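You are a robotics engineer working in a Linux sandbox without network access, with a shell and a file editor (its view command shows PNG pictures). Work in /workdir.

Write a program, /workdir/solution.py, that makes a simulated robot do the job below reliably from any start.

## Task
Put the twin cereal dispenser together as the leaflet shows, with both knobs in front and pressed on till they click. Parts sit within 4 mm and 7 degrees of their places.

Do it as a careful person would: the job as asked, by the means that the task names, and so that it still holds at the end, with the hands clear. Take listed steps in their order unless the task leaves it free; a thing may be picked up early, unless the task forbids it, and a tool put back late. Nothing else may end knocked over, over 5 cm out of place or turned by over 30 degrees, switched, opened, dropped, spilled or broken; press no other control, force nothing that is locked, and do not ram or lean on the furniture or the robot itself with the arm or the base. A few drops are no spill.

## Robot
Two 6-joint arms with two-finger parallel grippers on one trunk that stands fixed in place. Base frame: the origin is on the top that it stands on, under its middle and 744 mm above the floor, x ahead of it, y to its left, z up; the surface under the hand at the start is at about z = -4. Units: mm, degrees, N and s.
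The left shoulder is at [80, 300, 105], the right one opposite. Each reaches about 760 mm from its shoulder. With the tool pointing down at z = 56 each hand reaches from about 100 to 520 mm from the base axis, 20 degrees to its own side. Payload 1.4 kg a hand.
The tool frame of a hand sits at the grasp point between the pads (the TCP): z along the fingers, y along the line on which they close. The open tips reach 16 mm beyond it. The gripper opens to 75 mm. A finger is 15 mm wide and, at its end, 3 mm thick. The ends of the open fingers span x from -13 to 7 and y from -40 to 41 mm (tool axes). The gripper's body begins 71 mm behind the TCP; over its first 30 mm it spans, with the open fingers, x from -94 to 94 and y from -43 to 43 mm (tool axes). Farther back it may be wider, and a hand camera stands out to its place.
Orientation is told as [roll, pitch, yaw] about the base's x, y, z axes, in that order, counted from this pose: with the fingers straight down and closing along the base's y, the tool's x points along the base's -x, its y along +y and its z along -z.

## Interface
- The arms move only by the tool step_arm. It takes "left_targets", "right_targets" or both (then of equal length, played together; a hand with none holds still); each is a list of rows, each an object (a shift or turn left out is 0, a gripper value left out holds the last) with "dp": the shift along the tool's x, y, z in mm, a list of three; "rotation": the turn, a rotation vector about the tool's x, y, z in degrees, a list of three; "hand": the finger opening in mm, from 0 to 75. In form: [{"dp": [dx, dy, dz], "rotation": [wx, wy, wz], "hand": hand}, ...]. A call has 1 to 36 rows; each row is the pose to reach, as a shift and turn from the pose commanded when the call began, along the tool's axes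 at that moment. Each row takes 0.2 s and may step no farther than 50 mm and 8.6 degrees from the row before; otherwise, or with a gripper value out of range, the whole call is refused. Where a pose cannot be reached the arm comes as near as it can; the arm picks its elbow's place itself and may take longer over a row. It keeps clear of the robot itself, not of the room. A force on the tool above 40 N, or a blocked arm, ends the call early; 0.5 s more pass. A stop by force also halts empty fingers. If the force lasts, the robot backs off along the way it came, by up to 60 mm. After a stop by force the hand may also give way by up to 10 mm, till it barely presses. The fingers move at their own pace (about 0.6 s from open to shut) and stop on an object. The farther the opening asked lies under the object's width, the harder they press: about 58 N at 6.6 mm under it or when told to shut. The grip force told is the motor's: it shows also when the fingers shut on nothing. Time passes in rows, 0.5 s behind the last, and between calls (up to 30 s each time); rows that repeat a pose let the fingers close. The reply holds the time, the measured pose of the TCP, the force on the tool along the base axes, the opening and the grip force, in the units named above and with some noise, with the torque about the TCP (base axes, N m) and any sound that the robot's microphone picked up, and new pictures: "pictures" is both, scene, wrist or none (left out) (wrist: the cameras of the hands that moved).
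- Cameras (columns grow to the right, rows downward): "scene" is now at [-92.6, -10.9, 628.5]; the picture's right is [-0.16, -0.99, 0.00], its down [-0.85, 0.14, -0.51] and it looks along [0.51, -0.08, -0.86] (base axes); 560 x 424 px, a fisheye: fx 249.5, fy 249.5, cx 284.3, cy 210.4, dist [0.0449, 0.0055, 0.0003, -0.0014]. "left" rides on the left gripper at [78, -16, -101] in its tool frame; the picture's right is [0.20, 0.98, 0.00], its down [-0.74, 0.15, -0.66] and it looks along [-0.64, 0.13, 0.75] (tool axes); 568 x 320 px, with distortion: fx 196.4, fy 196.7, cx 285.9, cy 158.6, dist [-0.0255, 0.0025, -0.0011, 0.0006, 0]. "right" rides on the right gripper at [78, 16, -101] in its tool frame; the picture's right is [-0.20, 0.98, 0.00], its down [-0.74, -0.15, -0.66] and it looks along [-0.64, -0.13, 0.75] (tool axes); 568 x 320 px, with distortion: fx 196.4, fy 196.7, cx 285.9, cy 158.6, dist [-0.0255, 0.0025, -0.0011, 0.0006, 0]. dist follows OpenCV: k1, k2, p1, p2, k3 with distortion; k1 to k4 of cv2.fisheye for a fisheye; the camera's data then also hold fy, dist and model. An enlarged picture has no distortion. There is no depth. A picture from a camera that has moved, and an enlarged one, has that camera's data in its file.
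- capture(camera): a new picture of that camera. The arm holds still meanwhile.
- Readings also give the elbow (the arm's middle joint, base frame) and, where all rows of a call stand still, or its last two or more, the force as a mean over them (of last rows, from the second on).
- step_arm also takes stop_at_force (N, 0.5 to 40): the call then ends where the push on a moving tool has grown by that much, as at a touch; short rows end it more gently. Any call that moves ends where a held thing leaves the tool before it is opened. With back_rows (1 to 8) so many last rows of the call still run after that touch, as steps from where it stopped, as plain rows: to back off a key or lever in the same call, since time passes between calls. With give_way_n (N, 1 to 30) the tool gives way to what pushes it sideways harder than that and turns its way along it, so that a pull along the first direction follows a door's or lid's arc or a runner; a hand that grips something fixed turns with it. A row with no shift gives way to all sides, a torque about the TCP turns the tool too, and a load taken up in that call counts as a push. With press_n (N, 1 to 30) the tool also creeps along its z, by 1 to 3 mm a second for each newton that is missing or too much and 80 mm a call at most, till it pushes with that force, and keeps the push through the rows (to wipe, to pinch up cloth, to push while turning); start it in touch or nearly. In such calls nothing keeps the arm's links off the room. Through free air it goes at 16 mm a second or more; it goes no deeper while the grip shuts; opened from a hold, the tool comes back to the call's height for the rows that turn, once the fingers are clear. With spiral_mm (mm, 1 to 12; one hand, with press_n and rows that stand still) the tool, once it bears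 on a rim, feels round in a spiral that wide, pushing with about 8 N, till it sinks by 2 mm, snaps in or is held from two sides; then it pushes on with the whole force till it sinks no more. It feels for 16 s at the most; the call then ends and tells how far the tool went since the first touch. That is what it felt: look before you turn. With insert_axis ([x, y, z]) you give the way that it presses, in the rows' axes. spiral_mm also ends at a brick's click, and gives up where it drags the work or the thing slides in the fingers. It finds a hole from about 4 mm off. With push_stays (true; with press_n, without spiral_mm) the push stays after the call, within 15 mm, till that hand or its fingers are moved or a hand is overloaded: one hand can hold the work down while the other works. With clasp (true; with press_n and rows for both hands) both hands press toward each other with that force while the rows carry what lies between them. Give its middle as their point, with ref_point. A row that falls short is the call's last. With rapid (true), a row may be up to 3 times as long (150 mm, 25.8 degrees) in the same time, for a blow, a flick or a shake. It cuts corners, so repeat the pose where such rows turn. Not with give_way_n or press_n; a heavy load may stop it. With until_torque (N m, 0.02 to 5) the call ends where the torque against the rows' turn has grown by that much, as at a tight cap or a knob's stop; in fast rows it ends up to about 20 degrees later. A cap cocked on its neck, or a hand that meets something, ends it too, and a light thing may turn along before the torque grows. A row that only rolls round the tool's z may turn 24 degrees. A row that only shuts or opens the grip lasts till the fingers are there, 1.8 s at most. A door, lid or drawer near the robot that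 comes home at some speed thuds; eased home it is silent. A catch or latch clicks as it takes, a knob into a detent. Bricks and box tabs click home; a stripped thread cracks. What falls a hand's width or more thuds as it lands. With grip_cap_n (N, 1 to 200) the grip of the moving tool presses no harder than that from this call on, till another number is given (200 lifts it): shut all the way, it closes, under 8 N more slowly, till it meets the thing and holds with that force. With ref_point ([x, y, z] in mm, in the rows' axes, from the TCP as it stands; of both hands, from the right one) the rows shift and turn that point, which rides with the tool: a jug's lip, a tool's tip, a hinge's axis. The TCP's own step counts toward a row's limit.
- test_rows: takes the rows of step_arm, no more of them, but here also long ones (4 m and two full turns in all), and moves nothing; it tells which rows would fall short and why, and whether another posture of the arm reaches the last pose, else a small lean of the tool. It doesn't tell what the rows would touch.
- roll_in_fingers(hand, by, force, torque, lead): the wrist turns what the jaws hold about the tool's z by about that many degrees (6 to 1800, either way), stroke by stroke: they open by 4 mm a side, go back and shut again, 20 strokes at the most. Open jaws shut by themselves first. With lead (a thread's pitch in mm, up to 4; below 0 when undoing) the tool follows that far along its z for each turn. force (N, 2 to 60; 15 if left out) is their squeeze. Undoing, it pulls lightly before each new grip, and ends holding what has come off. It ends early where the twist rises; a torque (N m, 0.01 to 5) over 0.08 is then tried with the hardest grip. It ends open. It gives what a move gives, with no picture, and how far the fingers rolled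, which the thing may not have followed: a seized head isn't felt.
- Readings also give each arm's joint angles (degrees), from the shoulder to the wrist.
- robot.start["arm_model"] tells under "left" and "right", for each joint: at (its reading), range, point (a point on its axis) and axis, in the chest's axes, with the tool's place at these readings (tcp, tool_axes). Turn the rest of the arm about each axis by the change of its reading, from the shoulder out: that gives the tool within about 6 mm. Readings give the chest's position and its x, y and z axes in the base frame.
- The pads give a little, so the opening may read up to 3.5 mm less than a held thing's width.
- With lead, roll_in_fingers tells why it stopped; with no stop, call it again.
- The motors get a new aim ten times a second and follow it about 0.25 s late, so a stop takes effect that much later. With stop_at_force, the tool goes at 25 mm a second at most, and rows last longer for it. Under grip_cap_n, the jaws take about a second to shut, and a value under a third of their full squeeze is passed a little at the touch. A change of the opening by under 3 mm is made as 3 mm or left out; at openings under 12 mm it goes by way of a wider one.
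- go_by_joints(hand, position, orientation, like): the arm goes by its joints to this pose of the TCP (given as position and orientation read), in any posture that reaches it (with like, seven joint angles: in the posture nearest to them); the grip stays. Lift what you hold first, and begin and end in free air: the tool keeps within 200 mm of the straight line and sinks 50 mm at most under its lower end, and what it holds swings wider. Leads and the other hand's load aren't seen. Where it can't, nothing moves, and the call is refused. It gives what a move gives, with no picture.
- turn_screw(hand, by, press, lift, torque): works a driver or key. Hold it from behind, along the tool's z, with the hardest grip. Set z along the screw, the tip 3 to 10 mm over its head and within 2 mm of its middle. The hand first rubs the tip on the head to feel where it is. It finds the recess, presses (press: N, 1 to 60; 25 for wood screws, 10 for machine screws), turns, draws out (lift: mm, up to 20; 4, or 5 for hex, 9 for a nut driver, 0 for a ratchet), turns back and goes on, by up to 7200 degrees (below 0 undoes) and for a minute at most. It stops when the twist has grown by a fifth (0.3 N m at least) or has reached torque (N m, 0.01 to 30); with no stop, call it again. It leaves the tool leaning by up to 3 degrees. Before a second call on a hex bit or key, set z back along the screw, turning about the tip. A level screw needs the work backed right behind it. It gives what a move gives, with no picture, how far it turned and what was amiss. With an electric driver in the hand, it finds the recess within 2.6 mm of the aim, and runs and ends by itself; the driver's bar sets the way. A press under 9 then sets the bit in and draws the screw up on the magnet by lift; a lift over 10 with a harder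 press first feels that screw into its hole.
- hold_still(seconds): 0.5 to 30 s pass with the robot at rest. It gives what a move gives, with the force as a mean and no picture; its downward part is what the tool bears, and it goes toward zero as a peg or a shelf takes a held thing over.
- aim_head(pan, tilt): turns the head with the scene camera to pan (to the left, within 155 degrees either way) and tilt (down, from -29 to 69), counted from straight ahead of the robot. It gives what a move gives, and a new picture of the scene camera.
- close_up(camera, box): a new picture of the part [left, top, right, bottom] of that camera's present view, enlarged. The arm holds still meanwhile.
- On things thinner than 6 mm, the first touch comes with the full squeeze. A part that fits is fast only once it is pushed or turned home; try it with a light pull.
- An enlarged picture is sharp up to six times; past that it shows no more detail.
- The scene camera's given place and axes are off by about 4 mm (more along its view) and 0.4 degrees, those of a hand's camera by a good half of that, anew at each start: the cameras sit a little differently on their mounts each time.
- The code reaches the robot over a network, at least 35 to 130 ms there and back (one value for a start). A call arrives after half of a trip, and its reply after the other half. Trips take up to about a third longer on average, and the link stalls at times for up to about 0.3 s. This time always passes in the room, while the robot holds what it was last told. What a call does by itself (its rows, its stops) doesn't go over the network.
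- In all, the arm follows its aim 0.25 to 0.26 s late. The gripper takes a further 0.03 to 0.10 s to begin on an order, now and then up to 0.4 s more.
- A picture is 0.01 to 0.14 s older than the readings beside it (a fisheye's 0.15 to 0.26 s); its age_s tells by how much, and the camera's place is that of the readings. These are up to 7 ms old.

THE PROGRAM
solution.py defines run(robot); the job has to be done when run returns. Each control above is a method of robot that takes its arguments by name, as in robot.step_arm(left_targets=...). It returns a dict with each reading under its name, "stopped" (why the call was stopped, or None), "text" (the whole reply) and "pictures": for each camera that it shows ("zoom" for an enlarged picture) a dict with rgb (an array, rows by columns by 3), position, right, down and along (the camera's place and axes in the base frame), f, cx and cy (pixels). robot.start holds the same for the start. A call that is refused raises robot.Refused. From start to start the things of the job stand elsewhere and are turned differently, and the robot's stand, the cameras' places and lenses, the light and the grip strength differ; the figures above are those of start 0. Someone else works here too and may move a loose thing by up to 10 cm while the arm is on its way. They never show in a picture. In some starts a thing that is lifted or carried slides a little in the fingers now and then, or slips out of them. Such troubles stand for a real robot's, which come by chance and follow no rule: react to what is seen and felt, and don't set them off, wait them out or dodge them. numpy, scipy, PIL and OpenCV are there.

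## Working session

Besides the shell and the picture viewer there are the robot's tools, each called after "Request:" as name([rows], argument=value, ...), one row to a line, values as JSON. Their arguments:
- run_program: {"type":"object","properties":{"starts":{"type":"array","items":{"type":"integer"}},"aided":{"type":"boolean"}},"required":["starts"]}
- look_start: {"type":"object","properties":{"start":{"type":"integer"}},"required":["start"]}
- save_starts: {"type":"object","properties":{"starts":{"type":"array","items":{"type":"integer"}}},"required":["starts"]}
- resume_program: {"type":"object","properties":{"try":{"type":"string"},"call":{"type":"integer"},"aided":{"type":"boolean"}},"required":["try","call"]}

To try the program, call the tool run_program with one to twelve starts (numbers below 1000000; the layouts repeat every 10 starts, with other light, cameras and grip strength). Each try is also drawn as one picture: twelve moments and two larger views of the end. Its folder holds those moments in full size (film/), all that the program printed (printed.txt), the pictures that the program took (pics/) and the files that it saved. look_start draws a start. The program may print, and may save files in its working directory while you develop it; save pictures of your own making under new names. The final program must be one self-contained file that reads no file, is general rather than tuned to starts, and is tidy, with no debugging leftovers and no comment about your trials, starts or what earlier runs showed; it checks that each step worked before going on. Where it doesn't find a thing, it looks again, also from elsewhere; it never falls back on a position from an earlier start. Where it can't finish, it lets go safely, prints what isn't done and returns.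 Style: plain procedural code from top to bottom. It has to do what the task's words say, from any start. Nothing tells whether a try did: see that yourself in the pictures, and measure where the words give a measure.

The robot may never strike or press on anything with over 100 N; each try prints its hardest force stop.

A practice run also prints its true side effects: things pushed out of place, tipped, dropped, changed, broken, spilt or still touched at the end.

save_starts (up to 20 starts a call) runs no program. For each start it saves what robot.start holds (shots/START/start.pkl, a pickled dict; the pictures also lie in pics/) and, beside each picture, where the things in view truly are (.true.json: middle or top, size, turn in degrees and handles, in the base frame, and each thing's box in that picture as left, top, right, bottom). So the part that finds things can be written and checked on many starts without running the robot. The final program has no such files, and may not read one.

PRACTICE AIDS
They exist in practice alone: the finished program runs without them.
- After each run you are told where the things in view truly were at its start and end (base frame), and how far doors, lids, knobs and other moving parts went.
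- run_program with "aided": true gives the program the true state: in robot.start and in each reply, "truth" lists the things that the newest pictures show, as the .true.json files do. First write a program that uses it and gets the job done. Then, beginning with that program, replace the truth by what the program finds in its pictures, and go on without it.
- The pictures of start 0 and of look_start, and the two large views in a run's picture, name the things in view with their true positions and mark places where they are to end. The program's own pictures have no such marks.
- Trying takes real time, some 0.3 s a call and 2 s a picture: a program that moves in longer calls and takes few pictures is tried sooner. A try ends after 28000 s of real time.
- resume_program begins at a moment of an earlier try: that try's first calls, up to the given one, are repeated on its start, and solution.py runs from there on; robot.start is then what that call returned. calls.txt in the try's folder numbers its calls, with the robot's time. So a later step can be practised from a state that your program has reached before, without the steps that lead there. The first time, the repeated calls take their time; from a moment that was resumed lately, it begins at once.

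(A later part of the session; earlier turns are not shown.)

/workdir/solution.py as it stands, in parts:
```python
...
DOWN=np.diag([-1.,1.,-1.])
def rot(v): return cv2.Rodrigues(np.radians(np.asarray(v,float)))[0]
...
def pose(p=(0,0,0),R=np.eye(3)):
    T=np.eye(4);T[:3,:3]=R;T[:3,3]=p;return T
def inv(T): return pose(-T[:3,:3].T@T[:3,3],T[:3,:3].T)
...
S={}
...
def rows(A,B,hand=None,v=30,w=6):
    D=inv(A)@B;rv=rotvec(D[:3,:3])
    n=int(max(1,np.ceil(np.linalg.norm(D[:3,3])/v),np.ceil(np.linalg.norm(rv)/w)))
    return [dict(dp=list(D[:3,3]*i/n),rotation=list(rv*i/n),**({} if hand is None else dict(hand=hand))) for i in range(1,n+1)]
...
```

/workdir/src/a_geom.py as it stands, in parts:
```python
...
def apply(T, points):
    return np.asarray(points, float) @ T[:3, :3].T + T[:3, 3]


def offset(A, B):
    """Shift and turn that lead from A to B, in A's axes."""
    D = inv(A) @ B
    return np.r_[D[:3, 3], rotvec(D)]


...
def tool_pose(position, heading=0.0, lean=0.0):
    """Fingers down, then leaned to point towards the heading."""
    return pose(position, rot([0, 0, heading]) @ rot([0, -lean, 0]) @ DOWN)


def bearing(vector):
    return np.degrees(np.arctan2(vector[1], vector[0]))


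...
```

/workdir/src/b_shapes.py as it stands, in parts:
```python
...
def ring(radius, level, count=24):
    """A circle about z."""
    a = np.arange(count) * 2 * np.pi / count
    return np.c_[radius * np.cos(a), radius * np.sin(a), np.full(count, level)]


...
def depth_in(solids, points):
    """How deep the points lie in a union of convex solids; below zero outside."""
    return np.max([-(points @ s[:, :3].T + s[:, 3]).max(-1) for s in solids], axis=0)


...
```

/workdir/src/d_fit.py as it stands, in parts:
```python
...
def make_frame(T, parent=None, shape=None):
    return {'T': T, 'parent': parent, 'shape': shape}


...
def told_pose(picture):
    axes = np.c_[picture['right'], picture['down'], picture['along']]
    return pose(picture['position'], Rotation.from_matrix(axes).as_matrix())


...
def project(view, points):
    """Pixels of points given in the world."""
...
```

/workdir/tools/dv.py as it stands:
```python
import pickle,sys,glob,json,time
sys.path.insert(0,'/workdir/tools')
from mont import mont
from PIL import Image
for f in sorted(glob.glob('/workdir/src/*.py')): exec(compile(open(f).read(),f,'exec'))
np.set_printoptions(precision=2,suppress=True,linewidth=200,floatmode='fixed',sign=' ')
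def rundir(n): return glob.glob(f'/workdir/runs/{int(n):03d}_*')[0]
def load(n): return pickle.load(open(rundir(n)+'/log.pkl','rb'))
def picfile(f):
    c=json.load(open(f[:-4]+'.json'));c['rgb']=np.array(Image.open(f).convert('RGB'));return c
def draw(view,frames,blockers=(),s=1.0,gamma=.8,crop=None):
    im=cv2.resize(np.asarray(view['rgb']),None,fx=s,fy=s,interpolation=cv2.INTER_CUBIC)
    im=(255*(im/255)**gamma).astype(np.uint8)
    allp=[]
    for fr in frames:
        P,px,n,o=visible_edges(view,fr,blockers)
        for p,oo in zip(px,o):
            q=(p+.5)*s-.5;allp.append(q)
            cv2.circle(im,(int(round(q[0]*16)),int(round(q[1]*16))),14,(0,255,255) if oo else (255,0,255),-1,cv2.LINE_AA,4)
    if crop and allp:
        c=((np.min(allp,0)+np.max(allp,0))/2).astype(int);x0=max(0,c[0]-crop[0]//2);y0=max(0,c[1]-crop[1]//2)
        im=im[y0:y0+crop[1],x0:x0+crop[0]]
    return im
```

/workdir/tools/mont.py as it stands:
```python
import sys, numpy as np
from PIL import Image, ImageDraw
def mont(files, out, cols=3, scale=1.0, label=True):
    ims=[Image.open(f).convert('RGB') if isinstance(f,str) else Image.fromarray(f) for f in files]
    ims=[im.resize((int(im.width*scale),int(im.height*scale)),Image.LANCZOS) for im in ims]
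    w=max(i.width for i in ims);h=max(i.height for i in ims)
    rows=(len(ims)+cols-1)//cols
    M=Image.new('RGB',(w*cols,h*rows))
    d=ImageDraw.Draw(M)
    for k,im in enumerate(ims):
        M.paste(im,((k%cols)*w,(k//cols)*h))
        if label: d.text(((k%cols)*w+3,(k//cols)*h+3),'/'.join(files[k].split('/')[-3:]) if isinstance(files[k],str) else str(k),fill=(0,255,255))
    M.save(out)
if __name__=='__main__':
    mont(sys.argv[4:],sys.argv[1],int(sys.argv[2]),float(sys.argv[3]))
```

View /workdir/v/a.png

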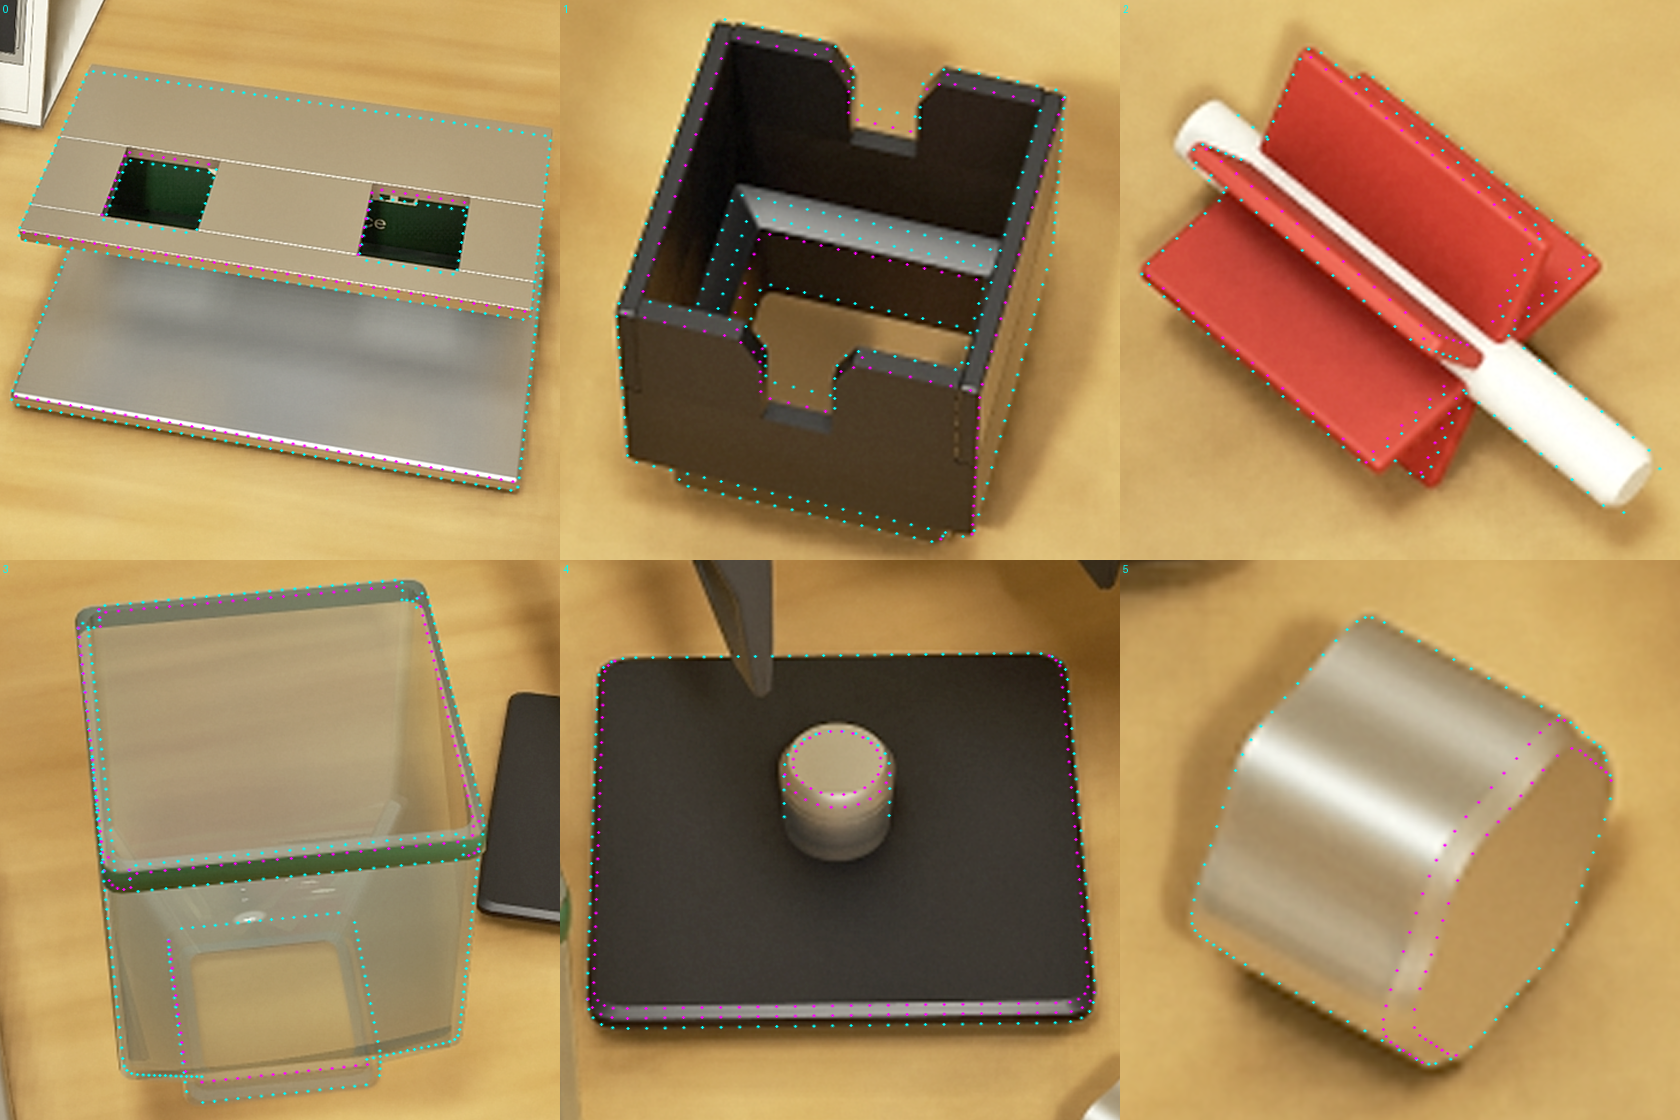

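```bash
cd /workdir && cat > src/e_arm.py <<'EOF'

# ---------------------------------------------------------------- the arms

BASE = {'left': np.array([60.0, 300.0, 105.0]), 'right': np.array([60.0, -300.0, 105.0])}
OTHER = {'left': 'right', 'right': 'left'}
JOINT_AXES = (2, 1, 1, 1, 0, 2)
LINKS = np.array([[20, 0, 0], [0, 0, 264], [-60, 0, 245], [0, 0, 74], [0, 0, 0], [44, 0, 166.4]])
LIMITS = np.array([[-140, 140], [-88, 118], [14, 175], [-88, 88], [-88, 88], [-118, 118]], float)
GRIP_OPEN = 75.0


def link_poses(side, angles):
    """Poses of the six links, each at its joint, and of the tool; angles may be a batch."""
    angles = np.radians(angles)
    T, poses = pose(BASE[side]), []
    for k, axis in enumerate(JOINT_AXES):
        i, j = (axis + 1) % 3, (axis + 2) % 3
        turn = np.tile(np.eye(4), angles.shape[:-1] + (1, 1))
        turn[..., i, i] = turn[..., j, j] = np.cos(angles[..., k])
        turn[..., j, i], turn[..., i, j] = np.sin(angles[..., k]), -np.sin(angles[..., k])
        poses.append(T @ turn)
        T = poses[-1] @ pose(LINKS[k])
    return np.stack(poses + [T], axis=-3)


def forward(side, angles):
    return link_poses(side, angles)[..., 6, :, :]


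def joints_for(side, T):
    """Joint angles for a tool pose or a batch of them; beyond reach the elbow leaves its range."""
    R = T[..., :3, :3]
    wrist = T[..., :3, 3] - R @ LINKS[5] - BASE[side]
    heading = np.arctan2(wrist[..., 1], wrist[..., 0])
    c, s = np.cos(heading)[..., None], np.sin(heading)[..., None]
    ahead, aside = c * R[..., 0, :] + s * R[..., 1, :], c * R[..., 1, :] - s * R[..., 0, :]
    pitch = np.arctan2(ahead[..., 2], R[..., 2, 2]) % (2 * np.pi)
    out = norm(wrist[..., :2], axis=-1) - LINKS[0, 0] - LINKS[3, 2] * np.sin(pitch)
    up = wrist[..., 2] - LINKS[3, 2] * np.cos(pitch)
    upper, fore = norm(LINKS[1]), norm(LINKS[2])
    bend = np.arccos(np.clip((out ** 2 + up ** 2 - upper ** 2 - fore ** 2) / (2 * upper * fore), -1, 1))
    shoulder = np.arctan2(out, up) - np.arctan2(fore * np.sin(bend), upper + fore * np.cos(bend))
    elbow = bend - np.arctan2(LINKS[2, 0], LINKS[2, 2])
    return np.degrees(np.stack([heading, shoulder, elbow, pitch - shoulder - elbow,
                                -np.arcsin(np.clip(aside[..., 2], -1, 1)),
                                np.arctan2(aside[..., 0], aside[..., 1])], axis=-1))


def joint_room(angles):
    """Degrees left to the nearest joint limit; a nearly straight elbow counts as a limit."""
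    room = np.minimum(angles - LIMITS[:, 0], LIMITS[:, 1] - angles)
    return np.minimum(room.min(-1), (angles[..., 2] - 20) / 2)


def finger_body(gap):
    return np.vstack([box(xs, (gap / 2, gap / 2 + thick), (z,)) for xs, thick, z in
                      (((-4, 7), 3, 16), ((-13, 8), 5, 7), ((-62, 10), 19, -45))])


def hand_bodies(side, gap):
    """The gripper as convex bodies in the tool's axes, the camera last."""
    root = np.vstack([box((-62, 10), (gap / 2, gap / 2 + 19), (-45,)),
                      box((-94, 10), (gap / 2, gap / 2 + 29), (-60, -73))])
    camera = np.array([88, -18 if side == 'left' else 18, -108])
    return [finger_body(gap), finger_body(gap) * [1, -1, 1], root, root * [1, -1, 1],
            box((-95, 10), (-49, 49), (-96, -72)), box((-95, -74), (-17, 17), (-121, -96)),
            np.vstack([ring(32, -96, 8), ring(32, -205, 8)]) - [44, 0, 0],
            np.vstack([box((-11, 11), (-13, 13), (-11, 11)) @ rot([0, 40, 0]) + camera, [-15, 0, -120]])]


def surface_points(bodies, spacing):
    """Points spread over the faces of convex bodies."""
    points = []
    for corners in bodies:
        for triangle in corners[ConvexHull(corners).simplices]:
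            n = int(np.ceil(norm(triangle - np.roll(triangle, 1, 0), axis=1).max() / spacing))
            points += [np.array([i, j, n - i - j]) @ triangle / n for i in range(n + 1) for j in range(n + 1 - i)]
    points = np.vstack(list(bodies) + points)
    return points[np.unique((points / (0.6 * spacing)).round(), axis=0, return_index=True)[1]]


def arm_balls(links):
    """Middles and radii of balls that cover an arm from its shoulder to its wrist motor."""
    spots = [(1, [0, 0, z], 48) for z in range(0, 265, 44)] + [(3, [-75, 0, 80], 48)]
    spots += [(2, [-60, 0, z], 42) for z in range(0, 246, 35)]
    middles = np.stack([links[..., k, :3, :3] @ p + links[..., k, :3, 3] for k, p, _ in spots], axis=-2)
    return middles, np.array([radius for _, _, radius in spots])

EOF
cat > dev/exp3.py <<'EOF'
import pickle
LOG=[];S={}
def read(r,h): return pose(r[h+'_position'],Rotation.from_euler('xyz',r[h+'_orientation'],degrees=True).as_matrix()@DOWN)
def call(robot,name,tag=None,**k):
    r=getattr(robot,name)(**k)
    if 'left_position' in r: S['r']=r
    LOG.append((name,k,r,dict({h:S[h].copy() for h in BASE},tag=tag)))
    if r['stopped'] or any('reach' in a for a in r): print(len(LOG),r['stopped'],[(a,r[a]) for a in r if 'reach' in a])
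    return r
def play(robot,h,Q,gap=None,**k):
    Q=list(Q)
    while Q:
        A=forward(h,S[h]);rows=[]
        for q in Q[:36]:
            d=offset(A,forward(h,q));rows.append(dict(dp=d[:3].tolist(),rotation=d[3:].tolist(),**({} if gap is None else dict(hand=gap))))
        S[h]=np.array(Q[:36][-1]);Q=Q[36:]
        r=call(robot,'step_arm',**{h+'_targets':rows},**k)
    return r
def line(a,b,step=4):
    n=int(np.ceil(max(norm(b-a),1e-3)/step));return np.linspace(a,b,n+1)[1:]
PTS={h:surface_points(hand_bodies(h,75),15) for h in BASE}
def clear(h,Q):
    Ls=link_poses(h,np.array(Q));T=Ls[:,6]
    P=PTS[h]@T[:,:3,:3].transpose(0,2,1)+T[:,None,:3,3]
    m,r=arm_balls(Ls)
    own=(norm(P[:,::4,None]-m[:,None,:7],axis=3)-r[:7]).min()
    return min(own,-depth_in(S['obs'],P).max(),(-depth_in(S['obs'][2:],m)-r).min(),P[...,2].min()+5)
def aimbox(c,p,rad):
    v=dict(c,camera=make_frame(told_pose(c)));px=project(v,p+box(*[(-rad,rad)]*3));H,W=c['rgb'].shape[:2]
    return np.clip(np.r_[px.min(0),px.max(0)],0,[W,H,W,H]).tolist()
def run(robot):
    st=S['r']=robot.start
    for h in BASE: S[h]=joints_for(h,read(st,h))
    LOG.append(('start',{},st,{}))
    truth=st['truth']
    bodies=[box((10,110),(y-60,y+60),(-10,150)) for y in (300,-300)]+[box((-100,50),(-50,50),(-10,700)),box((-500,900),(-900,st['truth'][0]['centre'][1]-600),(-10,900))]
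    for t in truth:
        s=np.array(t['size'])/2
        if t['tilt']: s=s[[0,2,1]]
        bodies.append(apply(pose(t['centre'],[0,0,t['yaw']]),box(*[(-a,a) for a in s])))
    S['obs']=[np.unique(ConvexHull(b).equations.round(5),axis=0) for b in bodies]
    rng=np.random.default_rng(int(abs(st['head pan, tilt'][0])*10))
    try:
        home={}
        for h in BASE:
            play(robot,h,line(S[h],joints_for(h,tool_pose(forward(h,S[h])[:3,3]+[0,0,110],0,30))))
            G=tool_pose([280,BASE[h][1],440],0,85);home[h]=joints_for(h,G)
            play(robot,h,line(S[h],home[h]))
            call(robot,'go_by_joints',hand=h,position=list(G[:3,3]),orientation=[0,-85,0])
        sc=call(robot,'aim_head',pan=10,tilt=55)['pictures']['scene']
        for p in ([330,90,30],):
            call(robot,'close_up',tag='survey',camera='scene',box=[90,110,290,310])
            call(robot,'close_up',tag='survey',camera='scene',box=[265,125,465,325])
        for i,t in enumerate(truth[:11]):
            call(robot,'close_up',tag=i,camera='scene',box=aimbox(sc,np.array(t['centre']),max(50,max(t['size'])*.55)))
        for h in BASE:
            mount=inv(read(st,h))@told_pose(st['pictures'][h])
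            for i,t in enumerate(truth[:11]):
                c=np.array(t['centre'])
                if i and (c[1]>truth[0]['centre'][1])!=(h=='left'): continue
                n=0
                for tr in range(3000):
                    if n>=(8 if i==0 else 3):break
                    G=tool_pose(c,bearing(c-BASE[h])+rng.uniform(-100,100),rng.uniform(-10,50))
                    d=max(t['size'])*rng.uniform(.5,1)+rng.uniform(90,150)
                    G[:3,3]+=c-apply(G@mount,[rng.uniform(-.3,.3)*d,-d*rng.uniform(.2,.4),d])
                    q=joints_for(h,G)
                    if joint_room(q)<6 or clear(h,[q])<18: continue
                    for k in range(30):
                        via=(S[h]+q)/2+min(k,5)*rng.normal(size=6)*5
                        Q=np.r_[line(S[h],via,6),line(via,q,6)]
                        if joint_room(via)>6 and clear(h,Q)>17:break
                    else: continue
                    n+=1
                    r=play(robot,h,np.r_[line(S[h],via,5),line(via,q,5)],tag=i,**(dict(pictures='wrist') if i==0 else {}))
                    if i:
                        pic=dict(st['pictures'][h]);T=read(r,h)@mount;pic.update(position=T[:3,3],right=T[:3,0],down=T[:3,1],along=T[:3,2])
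                        call(robot,'close_up',tag=i,camera=h,box=aimbox(pic,c,max(t['size'])*.42+12))
            for goal in ([joints_for(h,tool_pose([380,0,260],0,40))] if h=='right' else [])+[home[h]]:
                for k in range(300):
                    via=(S[h]+goal)/2+min(k,5)*rng.normal(size=6)*6
                    Q=np.r_[line(S[h],via,5),line(via,goal,5)]
                    if joint_room(via)>6 and clear(h,Q)>17:break
                play(robot,h,Q)
                if goal is not home[h]:
                    call(robot,'go_by_joints',hand=h,position=[380,0,260],orientation=[0,-40,0])
                    lag=np.array([.3,.9,1,.75,.4,.35])
                    for k in range(90):
                        q=joints_for(h,read(S['r'],h))
                        a=rng.uniform(.5,2.4,6)*np.sign(goal-q+rng.normal(size=6))*lag
                        play(robot,h,[q+a]*(1,2,4)[k%3]+[q+np.sign(a)*np.maximum(abs(a)-lag,0)],tag=('pulse',q,a,(1,2,4)[k%3]))
    finally:
        pickle.dump(LOG,open('log.pkl','wb'))
EOF
cat > /tmp/t.py <<'EOF'
exec(open('/workdir/tools/dv.py').read())
def read(r,h): return pose(r[h+'_position'],Rotation.from_euler('xyz',r[h+'_orientation'],degrees=True).as_matrix()@DOWN)
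L=load(5)
for h in BASE:
    E=[]
    for n,k,r,c in L:
        if n=='step_arm':
            q=joints_for(h,read(r,h));s=1 if h=='right' else -1
            qq=(np.array(r[h+'_joint angles'])[[0,1,3,4,5,6]]-[0,0,0,0,90,0])*[s,1,1,1,s,s]
            E.append(np.r_[q-qq,offset(read(r,h),forward(h,q))])
    print(np.mean(E,0),np.abs(E).max(0))
print(len(surface_points(hand_bodies('left',75),15)), joints_for('left',tool_pose([280,300,440],0,85)))
EOF
python3 /tmp/t.py; cat src/*.py dev/exp3.py > solution.py
```

```text
[ 0.00 -0.00 -0.04  0.04  0.03  0.03  0.00 -0.00  0.00  0.00  0.00 -0.00] [ 0.12  0.11  0.19  0.18  0.16  0.16  0.00  0.00  0.00  0.00  0.00  0.00]
[-0.02 -0.01 -0.04  0.01 -0.02 -0.01  0.00 -0.00 -0.00 -0.00  0.00 -0.00] [ 0.11  0.14  0.30  0.23  0.13  0.12  0.00  0.00  0.00  0.00  0.00  0.00]
981 [  0.00 -43.02  91.72  46.30  -0.00   0.00]
```

Request:
run_program(starts=[0,26,7], aided=true)

```text
start 0: the program ran to its end; ended at 323 s after 191 calls; force stops 0; side effects: none; picture: runs/006_start0/film.png
truly, at the start (base frame, mm): dispenser stand middle [381.0, 75.0, 53.0], turned -99.0 degrees; dispenser chute middle [241.0, 307.0, 27.0], turned -138.0 degrees; paddle wheel middle [259.0, 401.0, 17.0], turned -76.0 degrees; cereal hopper middle [442.0, 312.0, 71.0], turned -94.0 degrees; hopper lid middle [459.0, 490.0, 13.0], turned -101.0 degrees; dispenser chute middle [140.0, 16.0, 27.0], turned -61.0 degrees; paddle wheel middle [222.0, -106.0, 17.0], turned -116.0 degrees; cereal hopper middle [389.0, -148.0, 71.0], turned -110.0 degrees; hopper lid middle [394.0, -343.0, 13.0], turned -85.0 degrees; dispenser knob middle [306.0, 492.0, 13.0], turned -114.0 degrees; dispenser knob middle [233.0, -220.0, 13.0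], turned -130.0 degrees; oatmeal box middle [639.0, -340.0, 81.0], turned -102.0 degrees; oatmeal box middle [609.0, -487.0, 81.0], turned -102.0 degrees; cereal dispenser leaflet middle [694.0, 391.0, 129.0], turned -100.0 degrees
truly, at the end (base frame, mm): dispenser stand middle [381.0, 75.0, 53.0], turned -99.0 degrees; dispenser chute middle [241.0, 307.0, 27.0], turned -138.0 degrees; paddle wheel middle [259.0, 401.0, 17.0], turned -76.0 degrees; cereal hopper middle [442.0, 312.0, 71.0], turned -94.0 degrees; hopper lid middle [459.0, 490.0, 13.0], turned -101.0 degrees; dispenser chute middle [140.0, 16.0, 27.0], turned -61.0 degrees; paddle wheel middle [222.0, -106.0, 17.0], turned -116.0 degrees; cereal hopper middle [389.0, -148.0, 71.0], turned -110.0 degrees; hopper lid middle [394.0, -343.0, 13.0], turned -85.0 degrees; dispenser knob middle [306.0, 492.0, 13.0], turned -114.0 degrees; dispenser knob middle [233.0, -220.0, 13.0], turned -130.0 degrees

start 26: the program crashed; ended at 195 s after 83 calls; force stops 0; side effects: none; picture: runs/006_start26/film.png
truly, at the start (base frame, mm): dispenser stand middle [410.0, 60.0, 53.0], turned -103.0 degrees; dispenser chute middle [289.0, 212.0, 28.0], turned -133.0 degrees; paddle wheel middle [229.0, 370.0, 18.0], turned -110.0 degrees; cereal hopper middle [465.0, 280.0, 72.0], turned -95.0 degrees; hopper lid middle [524.0, 464.0, 13.0], turned -108.0 degrees; dispenser chute middle [186.0, -85.0, 28.0], turned -55.0 degrees; paddle wheel middle [281.0, -162.0, 18.0], turned -124.0 degrees; cereal hopper middle [430.0, -169.0, 72.0], turned -110.0 degrees; hopper lid middle [339.0, -338.0, 13.0], turned -78.0 degrees; dispenser knob middle [381.0, 493.0, 13.0], turned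 -105.0 degrees; dispenser knob middle [173.0, -264.0, 13.0], turned -98.0 degrees; oatmeal box middle [668.0, -346.0, 82.0], turned -101.0 degrees; oatmeal box middle [639.0, -493.0, 82.0], turned -101.0 degrees; cereal dispenser leaflet middle [700.0, 330.0, 129.0], turned -103.0 degrees
truly, at the end (base frame, mm): dispenser stand middle [410.0, 60.0, 53.0], turned -103.0 degrees; dispenser chute middle [289.0, 212.0, 28.0], turned -133.0 degrees; paddle wheel middle [229.0, 370.0, 18.0], turned -110.0 degrees; cereal hopper middle [465.0, 280.0, 72.0], turned -95.0 degrees; hopper lid middle [524.0, 464.0, 13.0], turned -108.0 degrees; dispenser chute middle [186.0, -85.0, 28.0], turned -55.0 degrees; paddle wheel middle [281.0, -162.0, 18.0], turned -124.0 degrees; cereal hopper middle [430.0, -169.0, 72.0], turned -110.0 degrees; hopper lid middle [339.0, -338.0, 13.0], turned -78.0 degrees; dispenser knob middle [381.0, 493.0, 13.0], turned -105.0 degrees; dispenser knob middle [173.0, -264.0, 13.0], turned -98.0 degrees
83 None [('right hand out of reach, approached as far as the arm can', 'row 15 (row 15: joint 5 at its end (1 is at the shoulder); short by 11.0 mm and 2.0 degrees)')]
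Traceback (most recent call last):
  File "solution.py", line 466, in run
    call(robot,'close_up',tag=i,camera=h,box=aimbox(pic,c,max(t['size'])*.42+12))
    ~~~~^^^^^^^^^^^^^^^^^^^^^^^^^^^^^^^^^^^^^^^^^^^^^^^^^^^^^^^^^^^^^^^^^^^^^^^^^
  File "solution.py", line 393, in call
    r=getattr(robot,name)(**k)
Refused: the box must be [left, top, right, bottom]

start 7: the program ran to its end; ended at 341 s after 190 calls; force stops 0; side effects: none; picture: runs/006_start7/film.png
truly, at the start (base frame, mm): dispenser stand middle [382.0, 61.0, 56.0], turned -104.0 degrees; dispenser chute middle [201.0, 240.0, 30.0], turned -132.0 degrees; paddle wheel middle [318.0, 347.0, 20.0], turned -98.0 degrees; cereal hopper middle [446.0, 271.0, 74.0], turned -103.0 degrees; hopper lid middle [475.0, 455.0, 16.0], turned -111.0 degrees; dispenser chute middle [230.0, -123.0, 30.0], turned -50.0 degrees; paddle wheel middle [211.0, -215.0, 20.0], turned -84.0 degrees; cereal hopper middle [430.0, -174.0, 74.0], turned -109.0 degrees; hopper lid middle [394.0, -357.0, 16.0], turned -122.0 degrees; dispenser knob middle [368.0, 426.0, 16.0], turned -92.0 degrees; dispenser knob middle [224.0, -306.0, 16.0], turned -125.0 degrees; oatmeal box middle [666.0, -344.0, 84.0], turned -99.0 degrees; oatmeal box middle [643.0, -492.0, 84.0], turned -99.0 degrees
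truly, at the end (base frame, mm): dispenser stand middle [382.0, 61.0, 56.0], turned -104.0 degrees; dispenser chute middle [201.0, 240.0, 30.0], turned -132.0 degrees; paddle wheel middle [318.0, 347.0, 20.0], turned -98.0 degrees; cereal hopper middle [446.0, 271.0, 74.0], turned -103.0 degrees; hopper lid middle [475.0, 455.0, 16.0], turned -111.0 degrees; dispenser chute middle [230.0, -123.0, 30.0], turned -50.0 degrees; paddle wheel middle [211.0, -215.0, 20.0], turned -84.0 degrees; cereal hopper middle [430.0, -174.0, 74.0], turned -109.0 degrees; hopper lid middle [394.0, -357.0, 16.0], turned -122.0 degrees; dispenser knob middle [368.0, 426.0, 16.0], turned -92.0 degrees; dispenser knob middle [153.0, -261.0, 16.0], turned -133.0 degrees
```

```bash
cd /workdir && sed -i 's#^def rundir(n).*#def rundir(n): return glob.glob("/workdir/runs/"+("%03d_start%d"%n if isinstance(n,tuple) else f"{int(n):03d}_*"))[0]#' tools/dv.py && cat >> tools/dv.py <<'EOF'
def read(r,h): return pose(r[h+'_position'],Rotation.from_euler('xyz',r[h+'_orientation'],degrees=True).as_matrix()@DOWN)
EOF
cat > /tmp/t.py <<'EOF'
exec(open('/workdir/tools/dv.py').read())
L=load((6,26));h='right'
for i,(n,k,r,c) in enumerate(L):
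    if n=='step_arm' and i>70: print(i,c[h],joints_for(h,read(r,h))-c[h],len(k[h+'_targets']))
ims=[np.full((330,500,3),255,np.uint8) for j in range(6)]
lag=np.array([.3,.9,1,.75,.4,.35])
for s in (0,7):
    L=load((6,s))
    for i,(n,k,r,c) in enumerate(L):
        if isinstance(c.get('tag'),tuple):
            _,q,a,m=c['tag'];d=joints_for(h,read(r,h))-q
            for j in range(6):
                cv2.circle(ims[j],(int(250+a[j]/lag[j]*100),int(165-d[j]/lag[j]*70)),3,{1:(255,0,0),2:(0,160,0),4:(0,0,255)}[m],-1 if s else 1)
for im in ims:
    for k in range(-2,3):
        cv2.line(im,(250+k*100,0),(250+k*100,330),(200,200,200));cv2.line(im,(0,165+k*70),(500,165+k*70),(200,200,200))
ims+=[cv2.resize(r['pictures']['zoom']['rgb'],(500,500))[110:440] for n,k,r,c in L if c.get('tag')=='survey']+[cv2.resize([r for n,k,r,c in L if n=='aim_head'][0]['pictures']['scene']['rgb'],(436,330))]
mont(ims,'v/a.png',3)
EOF
python3 /tmp/t.py
```

```text
71 [ 75.80   7.57  98.33  75.68   8.17 -79.05] [-0.10 -0.52  0.66 -0.35 -0.39  0.53] 31
73 [ 72.73   6.72 105.50  73.65   5.35 -42.23] [ 0.35  0.42 -0.30  0.32  0.35 -0.37] 8
75 [ -8.04 -12.00 129.84  60.27 -48.72 -87.49] [ 0.26 -0.62 -0.24  0.18  0.46 -0.05] 31
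77 [ 20.96  -0.84 106.32  76.37  -1.87  45.32] [-0.19 -0.71  0.81 -0.18 -0.33 -0.27] 30
79 [ 37.42  -4.14 113.26  66.26 -10.66 -73.39] [-0.14  0.66 -0.83 -0.10 -0.32 -0.00] 36
80 [ 36.87  -4.42 115.37  66.77 -10.60 -77.77] [-0.12  0.25 -0.33 -0.28 -0.29 -0.01] 1
82 [-11.19  17.40  79.66  75.95 -36.77 -78.41] [ 36.96 -64.99   6.95 -22.06 -33.56  -1.72] 35
```

View /workdir/v/a.png

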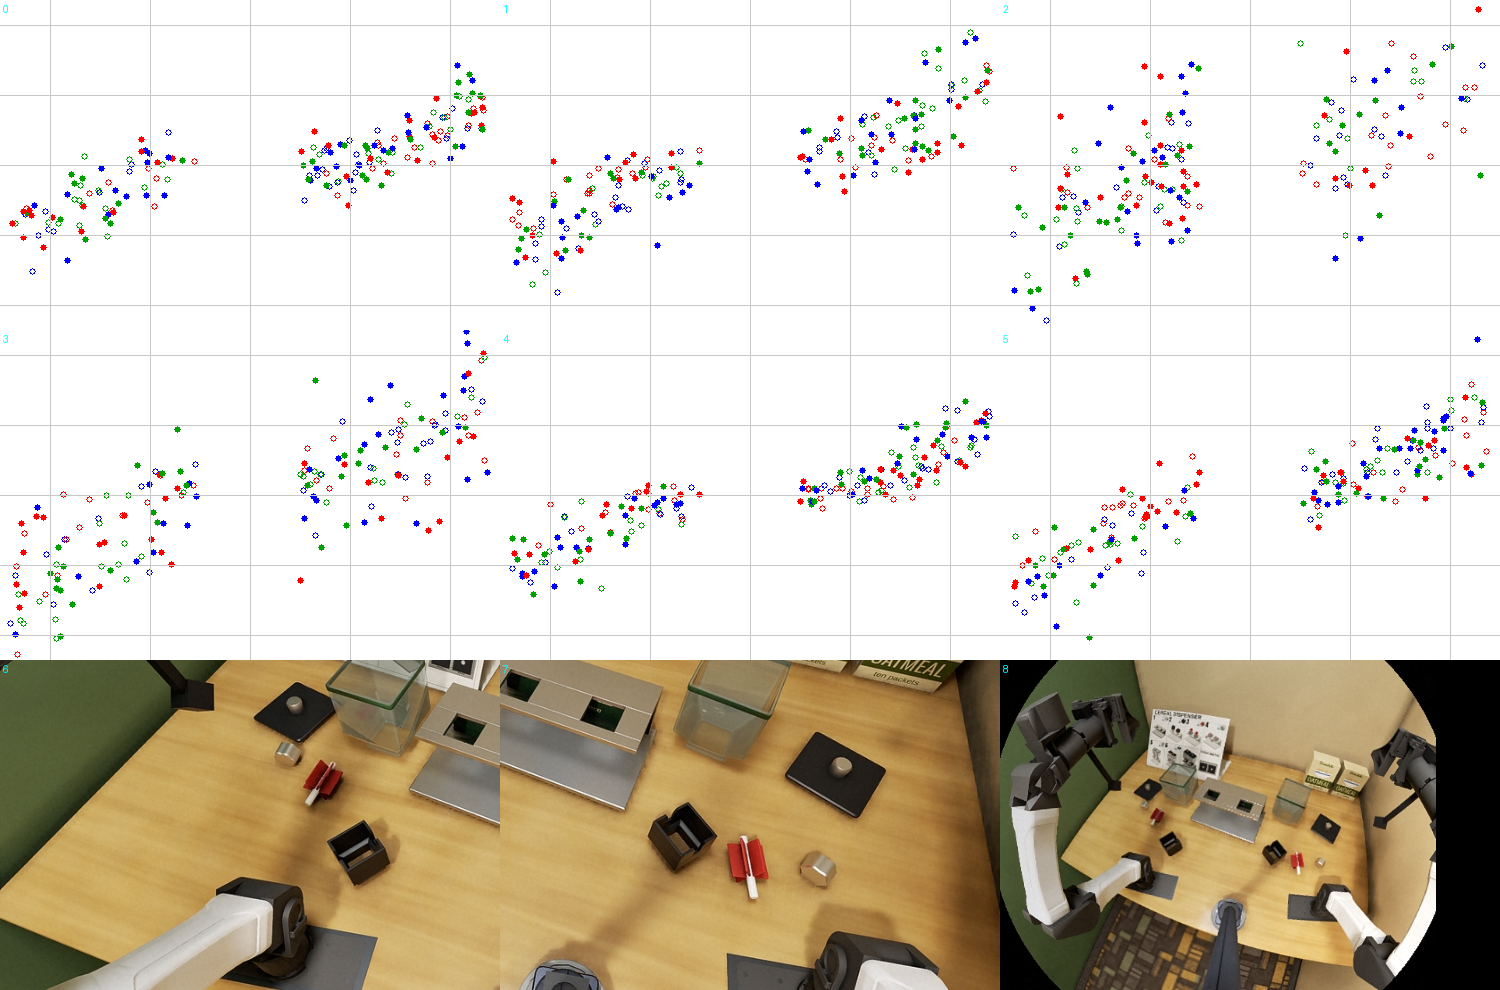

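```bash
cd /workdir && cat >> tools/dv.py <<'EOF'
def plot(series,W=500,H=330,lines=True):
    im=np.full((H,W,3),255,np.uint8);A=np.vstack([np.c_[x,y] for x,y in series]);lo,hi=A.min(0),A.max(0)+1e-6
    cols=[(255,0,0),(0,150,0),(0,0,255),(200,120,0),(150,0,150),(0,150,150)]
    for k,(x,y) in enumerate(series):
        P=((np.c_[x,y]-lo)/(hi-lo)*[W-20,40-H]+[10,H-20]).astype(np.int32)
        if lines: cv2.polylines(im,[P],False,cols[k%6],1,cv2.LINE_AA)
        for p in P: cv2.circle(im,tuple(int(v) for v in p),2,cols[k%6],-1)
    cv2.putText(im,f'x {lo[0]:.1f}..{hi[0]:.1f} y {lo[1]:.1f}..{hi[1]:.1f}',(20,H-4),0,.45,(0,0,0))
    return im
EOF
cat > /tmp/t.py <<'EOF'
exec(open('/workdir/tools/dv.py').read())
L=load(5);h='right'
C=np.array([joints_for(h,c[h]) for n,k,r,c in L[52:101]]);Q=np.array([joints_for(h,read(r,h)) for n,k,r,c in L[52:101]])
ims=[plot([(C[:,j],Q[:,j])]) for j in (1,2,3)]
for s in (0,7):
    L=load((6,s));D=np.array([[c['tag'][1],c['tag'][2],joints_for(h,read(r,h)),c[h]] for n,k,r,c in L if isinstance(c.get('tag'),tuple)])
    for j in (1,2,3):
        ims.append(plot([((D[:,0,j]+D[:,1,j])[m],D[m,2,j]) for m in (D[:,1,j]>0,D[:,1,j]<0)],lines=False))
    X=np.c_[D[1:,1],D[:-1,1],np.ones(len(D)-1)];Y=(D[:,2]-D[:,0])[1:]
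    B=np.linalg.lstsq(X,Y,rcond=None)[0];print(B.T,(Y-X@B).std(0))
mont(ims,'v/a.png',3)
EOF
python3 /tmp/t.py
```

```text
[[ 0.30  0.01 -0.00 -0.02 -0.00  0.03 -0.02  0.00  0.00  0.01  0.01 -0.01 -0.03]
 [-0.00  0.43  0.07 -0.00  0.09 -0.05  0.10 -0.04  0.02  0.01  0.05  0.10  0.04]
 [-0.09  0.02  0.42 -0.01 -0.16  0.13 -0.13  0.04 -0.06  0.01 -0.10  0.06  0.10]
 [-0.02  0.00  0.06  0.52  0.07 -0.02  0.01 -0.01 -0.01 -0.03  0.03  0.09 -0.02]
 [-0.00 -0.00 -0.01  0.01  0.30  0.05  0.02 -0.01 -0.01  0.00 -0.01  0.01 -0.03]
 [-0.00  0.01 -0.00  0.01  0.01  0.45  0.01 -0.00  0.00  0.01 -0.04 -0.01 -0.01]] [ 0.08  0.29  0.54  0.34  0.11  0.11]
[[ 0.32  0.01  0.01 -0.00 -0.03  0.03 -0.04  0.01  0.01 -0.02  0.00 -0.03 -0.00]
 [ 0.00  0.39 -0.03 -0.05 -0.02  0.05  0.15  0.04  0.01 -0.01  0.07  0.07 -0.05]
 [-0.13  0.02  0.55  0.06 -0.10 -0.32 -0.34 -0.07 -0.04  0.09 -0.13  0.07  0.27]
 [ 0.04 -0.01 -0.03  0.48  0.04  0.20  0.18  0.03  0.03 -0.08 -0.01  0.01 -0.06]
 [-0.02  0.01  0.01  0.00  0.38  0.02  0.01  0.01  0.01 -0.01  0.02 -0.03 -0.01]
 [-0.03 -0.01  0.01 -0.01  0.01  0.45  0.01  0.01  0.02 -0.02  0.01 -0.04 -0.02]] [ 0.10  0.34  0.77  0.43  0.11  0.12]
```

View /workdir/v/a.png

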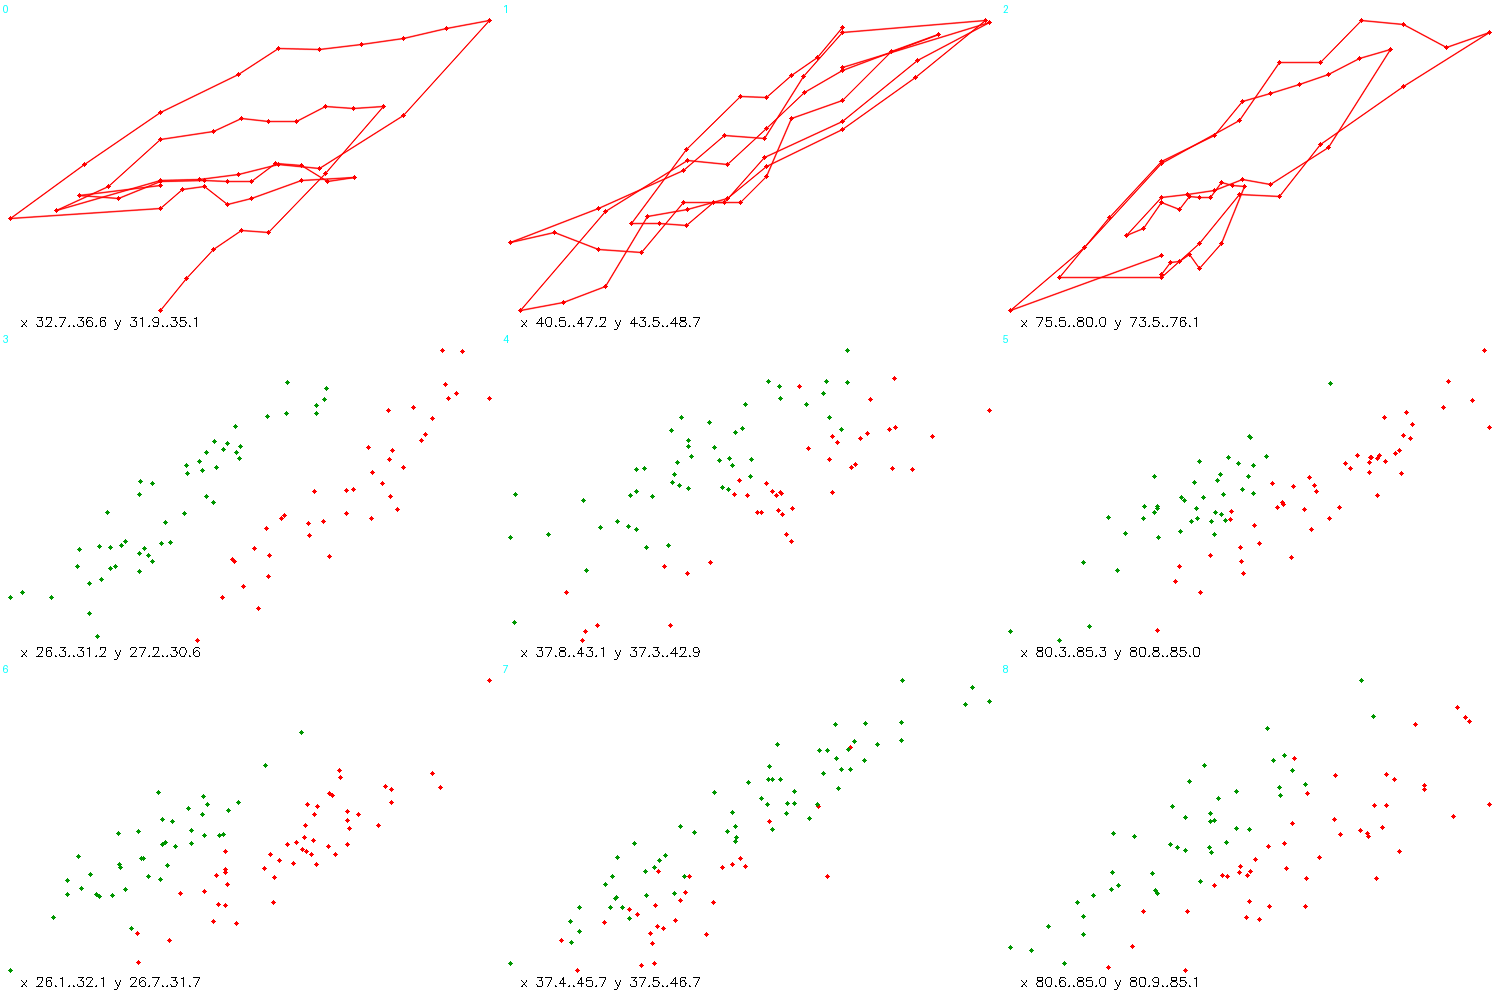

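```bash
cd /workdir && python3 - <<'EOF'
s=open('dev/exp3.py').read()
open('dev/exphead.py','w').write(s[:s.index('def run(robot)')])
open('dev/exp4.py','w').write('''
def run(robot):
    np.set_printoptions(precision=2,suppress=True,linewidth=200,floatmode='fixed',sign=' ')
    st=S['r']=robot.start
    for h in BASE: S[h]=joints_for(h,read(st,h))
    LOG.append(('start',{},st,{}))
    h='right';rng=np.random.default_rng(0)
    play(robot,h,line(S[h],joints_for(h,tool_pose(forward(h,S[h])[:3,3]+[0,0,110],0,30))))
    G=tool_pose([330,0,190],0,40);g=joints_for(h,G)
    play(robot,h,line(S[h],joints_for(h,pose([0,0,40])@G)));play(robot,h,line(S[h],g))
    call(robot,'go_by_joints',hand=h,position=[330,0,190],orientation=[0,-40,0])
    def err(): return np.r_[read(S['r'],h)[:3,3]-G[:3,3],joints_for(h,read(S['r'],h))-g]
    def rep(name,E): print(name,'mean',np.mean(E,0),'sd',np.std(E,0))
    lag=np.array([.3,.9,1,.75,.4,.35])
    for d in ([0,0,15],[-20,0,0]):
        for n in (3,16):
            E=[];H=[]
            for k in range(6):
                a=joints_for(h,pose(d)@G)
                play(robot,h,np.r_[np.linspace(S[h],a,4)[1:],np.linspace(a,g,n+1)])
                E.append(err());call(robot,'hold_still',seconds=1);H.append(err()-E[-1])
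            rep(f'{d} {n}',E);rep('   drift',H)
    for name,amps in (('d1',np.linspace(1.6,.2,12)),('d2',np.repeat(np.linspace(1.4,.2,8),2)),('d3',np.linspace(1.0,.2,24))):
        E=[]
        for k in range(8):
            sg=(-1.)**(np.arange(len(amps))//(2 if name=='d2' else 1))
            play(robot,h,np.r_[line(S[h],g+rng.choice([-2,2],6),2),[g]*2,g+np.outer(amps*sg,lag*[1,1,-1,1,1,1]),[g]])
            E.append(err())
        rep(name,E)
    for j in (1,2,3):
        E=[]
        for k in list(range(1,16))+list(range(14,-8,-1)):
            q=g.copy();q[j]+=.15*k
            play(robot,h,[q]);E.append(err()[4:7])
        print(j);print((np.array(E).T*100).round().astype(int))
    pickle.dump(LOG,open('log.pkl','wb'))
    print('.'*3000)
''')
EOF
cat src/*.py dev/exphead.py dev/exp4.py > solution.py
```

```text
(no output)
```

Request:
run_program(starts=[0], aided=true)

```text
start 0: the program ran to its end; ended at 340 s after 187 calls; force stops 0; side effects: none; picture: runs/007_start0/film.png
truly, at the start (base frame, mm): dispenser stand middle [381.0, 75.0, 53.0], turned -99.0 degrees; dispenser chute middle [241.0, 307.0, 27.0], turned -138.0 degrees; paddle wheel middle [259.0, 401.0, 17.0], turned -76.0 degrees; cereal hopper middle [442.0, 312.0, 71.0], turned -94.0 degrees; hopper lid middle [459.0, 490.0, 13.0], turned -101.0 degrees; dispenser chute middle [140.0, 16.0, 27.0], turned -61.0 degrees; paddle wheel middle [222.0, -106.0, 17.0], turned -116.0 degrees; cereal hopper middle [389.0, -148.0, 71.0], turned -110.0 degrees; hopper lid middle [394.0, -343.0, 13.0], turned -85.0 degrees; dispenser knob middle [306.0, 492.0, 13.0], turned -114.0 degrees; dispenser knob middle [233.0, -220.0, 13.0], turned -130.0 degrees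; oatmeal box middle [639.0, -340.0, 81.0], turned -102.0 degrees; oatmeal box middle [609.0, -487.0, 81.0], turned -102.0 degrees; cereal dispenser leaflet middle [694.0, 391.0, 129.0], turned -100.0 degrees
truly, at the end (base frame, mm): dispenser stand middle [381.0, 75.0, 53.0], turned -99.0 degrees; dispenser chute middle [241.0, 307.0, 27.0], turned -138.0 degrees; paddle wheel middle [259.0, 401.0, 17.0], turned -76.0 degrees; cereal hopper middle [442.0, 312.0, 71.0], turned -94.0 degrees; hopper lid middle [459.0, 490.0, 13.0], turned -101.0 degrees; dispenser chute middle [140.0, 16.0, 27.0], turned -61.0 degrees; paddle wheel middle [222.0, -106.0, 17.0], turned -116.0 degrees; cereal hopper middle [389.0, -148.0, 71.0], turned -110.0 degrees; hopper lid middle [394.0, -343.0, 13.0], turned -85.0 degrees; dispenser knob middle [306.0, 492.0, 13.0], turned -114.0 degrees; dispenser knob middle [233.0, -220.0, 13.0], turned -130.0 degrees; cereal dispenser leaflet middle [694.0, 391.0, 129.0], turned -100.0 degrees
...........................................................................................................................................................................................................................................................................................................................................................................................................................................................................................................................................................................................................................................................................................................................................................................................................................................................................................................................................................................................................................................................................................................................................................................................................................................................................................................................................................................................................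........................................................................................................................................................................................................................................................................................................................................................................................................................................................................................................................................................................................................................................................................................................................................................................................................................................................................................................................................................................................................................................................................................................................................................................................
```

```bash
cd /workdir && grep -v '^\.\.\.' runs/007*/printed.txt
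```

```text
[0, 0, 15] 3 mean [-0.12  0.42 -2.33 -0.11  0.56 -0.42  0.48 -0.39 -0.02] sd [ 0.25  0.32  1.03  0.03  0.07  0.15  0.11  0.04  0.04]
   drift mean [-0.02 -0.02 -0.05  0.00 -0.01  0.02 -0.01  0.00  0.00] sd [ 0.04  0.04  0.05  0.01  0.01  0.01  0.01  0.00  0.01]
[0, 0, 15] 16 mean [-0.25  0.50 -1.92 -0.08  0.47 -0.38  0.42 -0.37 -0.01] sd [ 0.31  0.16  0.49  0.04  0.06  0.14  0.11  0.03  0.05]
   drift mean [ 0.02  0.00 -0.15 -0.00  0.03 -0.01  0.01  0.00  0.00] sd [ 0.04  0.00  0.25  0.00  0.06  0.04  0.05  0.00  0.01]
[-20, 0, 0] 3 mean [-3.32 -3.10  0.25  0.33 -0.66  0.73  0.43  0.51  0.45] sd [ 0.39  0.58  0.29  0.08  0.11  0.12  0.10  0.03  0.09]
   drift mean [ 0.07 -0.03  0.00 -0.00 -0.03  0.05 -0.05  0.02 -0.01] sd [ 0.15  0.18  0.10  0.03  0.05  0.06  0.08  0.05  0.07]
[-20, 0, 0] 16 mean [-3.20 -3.05 -0.72  0.34 -0.61  0.88  0.30  0.56  0.45] sd [ 0.16  0.42  0.21  0.04  0.11  0.14  0.09  0.04  0.07]
   drift mean [-0.02  0.00  0.02 -0.00 -0.02  0.02 -0.02 -0.01 -0.01] sd [ 0.04  0.00  0.04  0.01  0.03  0.05  0.05  0.03  0.03]
d1 mean [ 0.09 -0.33 -0.99  0.00  0.08  0.10  0.00  0.10  0.01] sd [ 0.55  0.24  1.39  0.06  0.10  0.20  0.14  0.20  0.14]
d2 mean [-0.65  0.44 -0.88  0.09  0.08  0.05  0.02 -0.06  0.01] sd [ 0.38  0.66  0.66  0.09  0.07  0.13  0.25  0.16  0.15]
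d3 mean [-0.62 -0.20 -0.90  0.09  0.03  0.13  0.05  0.09  0.01] sd [ 0.37  0.56  1.25  0.10  0.22  0.09  0.12  0.21  0.16]
1
[[-16 -13  18  36  35  35  67  67  67 123 123 123 168 168 169 167 170 167 169 175 169 173 171 166 160 163 138 140  81  81  64  64  13   6   9 -17 -30]
 [ 17  13  -1  -5  -4  -4  14  17  17  -4  -4  -4  -9  10   8  11   4   7   0 -11   0 -18 -14 -12 -20 -27 -23 -26 -19 -19 -19 -19  -4   5  -1 -12 -20]
 [  4  11  32  41  42  42  28  26  26  49  49  49  50  35  36  35  38  38  32  43  32  44  41  23  38  48  36  39  33  33  17  17  -3 -13  -4  10  21]]
2
[[-28 -29 -38 -34 -39 -41 -40 -31 -31 -28 -30 -34 -31 -30 -36 -36 -27 -26 -31 -26 -25 -22 -30 -20 -19 -27 -27 -22 -12 -17 -19 -18 -26 -24 -17 -14 -22]
 [ -3   1  68  79  88  91  98 121 121 127 173 186 181 247 253 253 242 229 235 184 186 165 173 157 118 108 108  52  34  39  36  35 -20 -20 -39 -40 -38]
 [ 12  10  -7  -9 -20 -21 -22 -18 -18  -7  -1 -13  -6 -25 -28 -28 -16  -7 -15   5   4  16   2   9  13   6   6   7  25  20  20  19   9   9  25  25   5]]
3
[[-21 -19 -21 -19 -18 -23 -22 -20 -24 -19 -21 -22 -19 -22 -20 -20 -20 -26 -21 -20 -15 -17 -18 -16 -14 -15 -14 -23 -15 -17 -16 -17 -16 -18 -16 -14 -11]
 [ -6  -8  -1   5   2   7   5  19  28  40  47  50  44  53  50  50  50  52  45  44  37  39  43  33  33  30  31  47  42  38  41  41  19  27  26  21  18]
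 [ -3   8   6  69  73  67  69  72  69  96 100  96 104 204 208 208 208 177 183 185 156 157 152 124 123  86  87  36  33  40  18  12  16   6 -14 -36 -99]]
```

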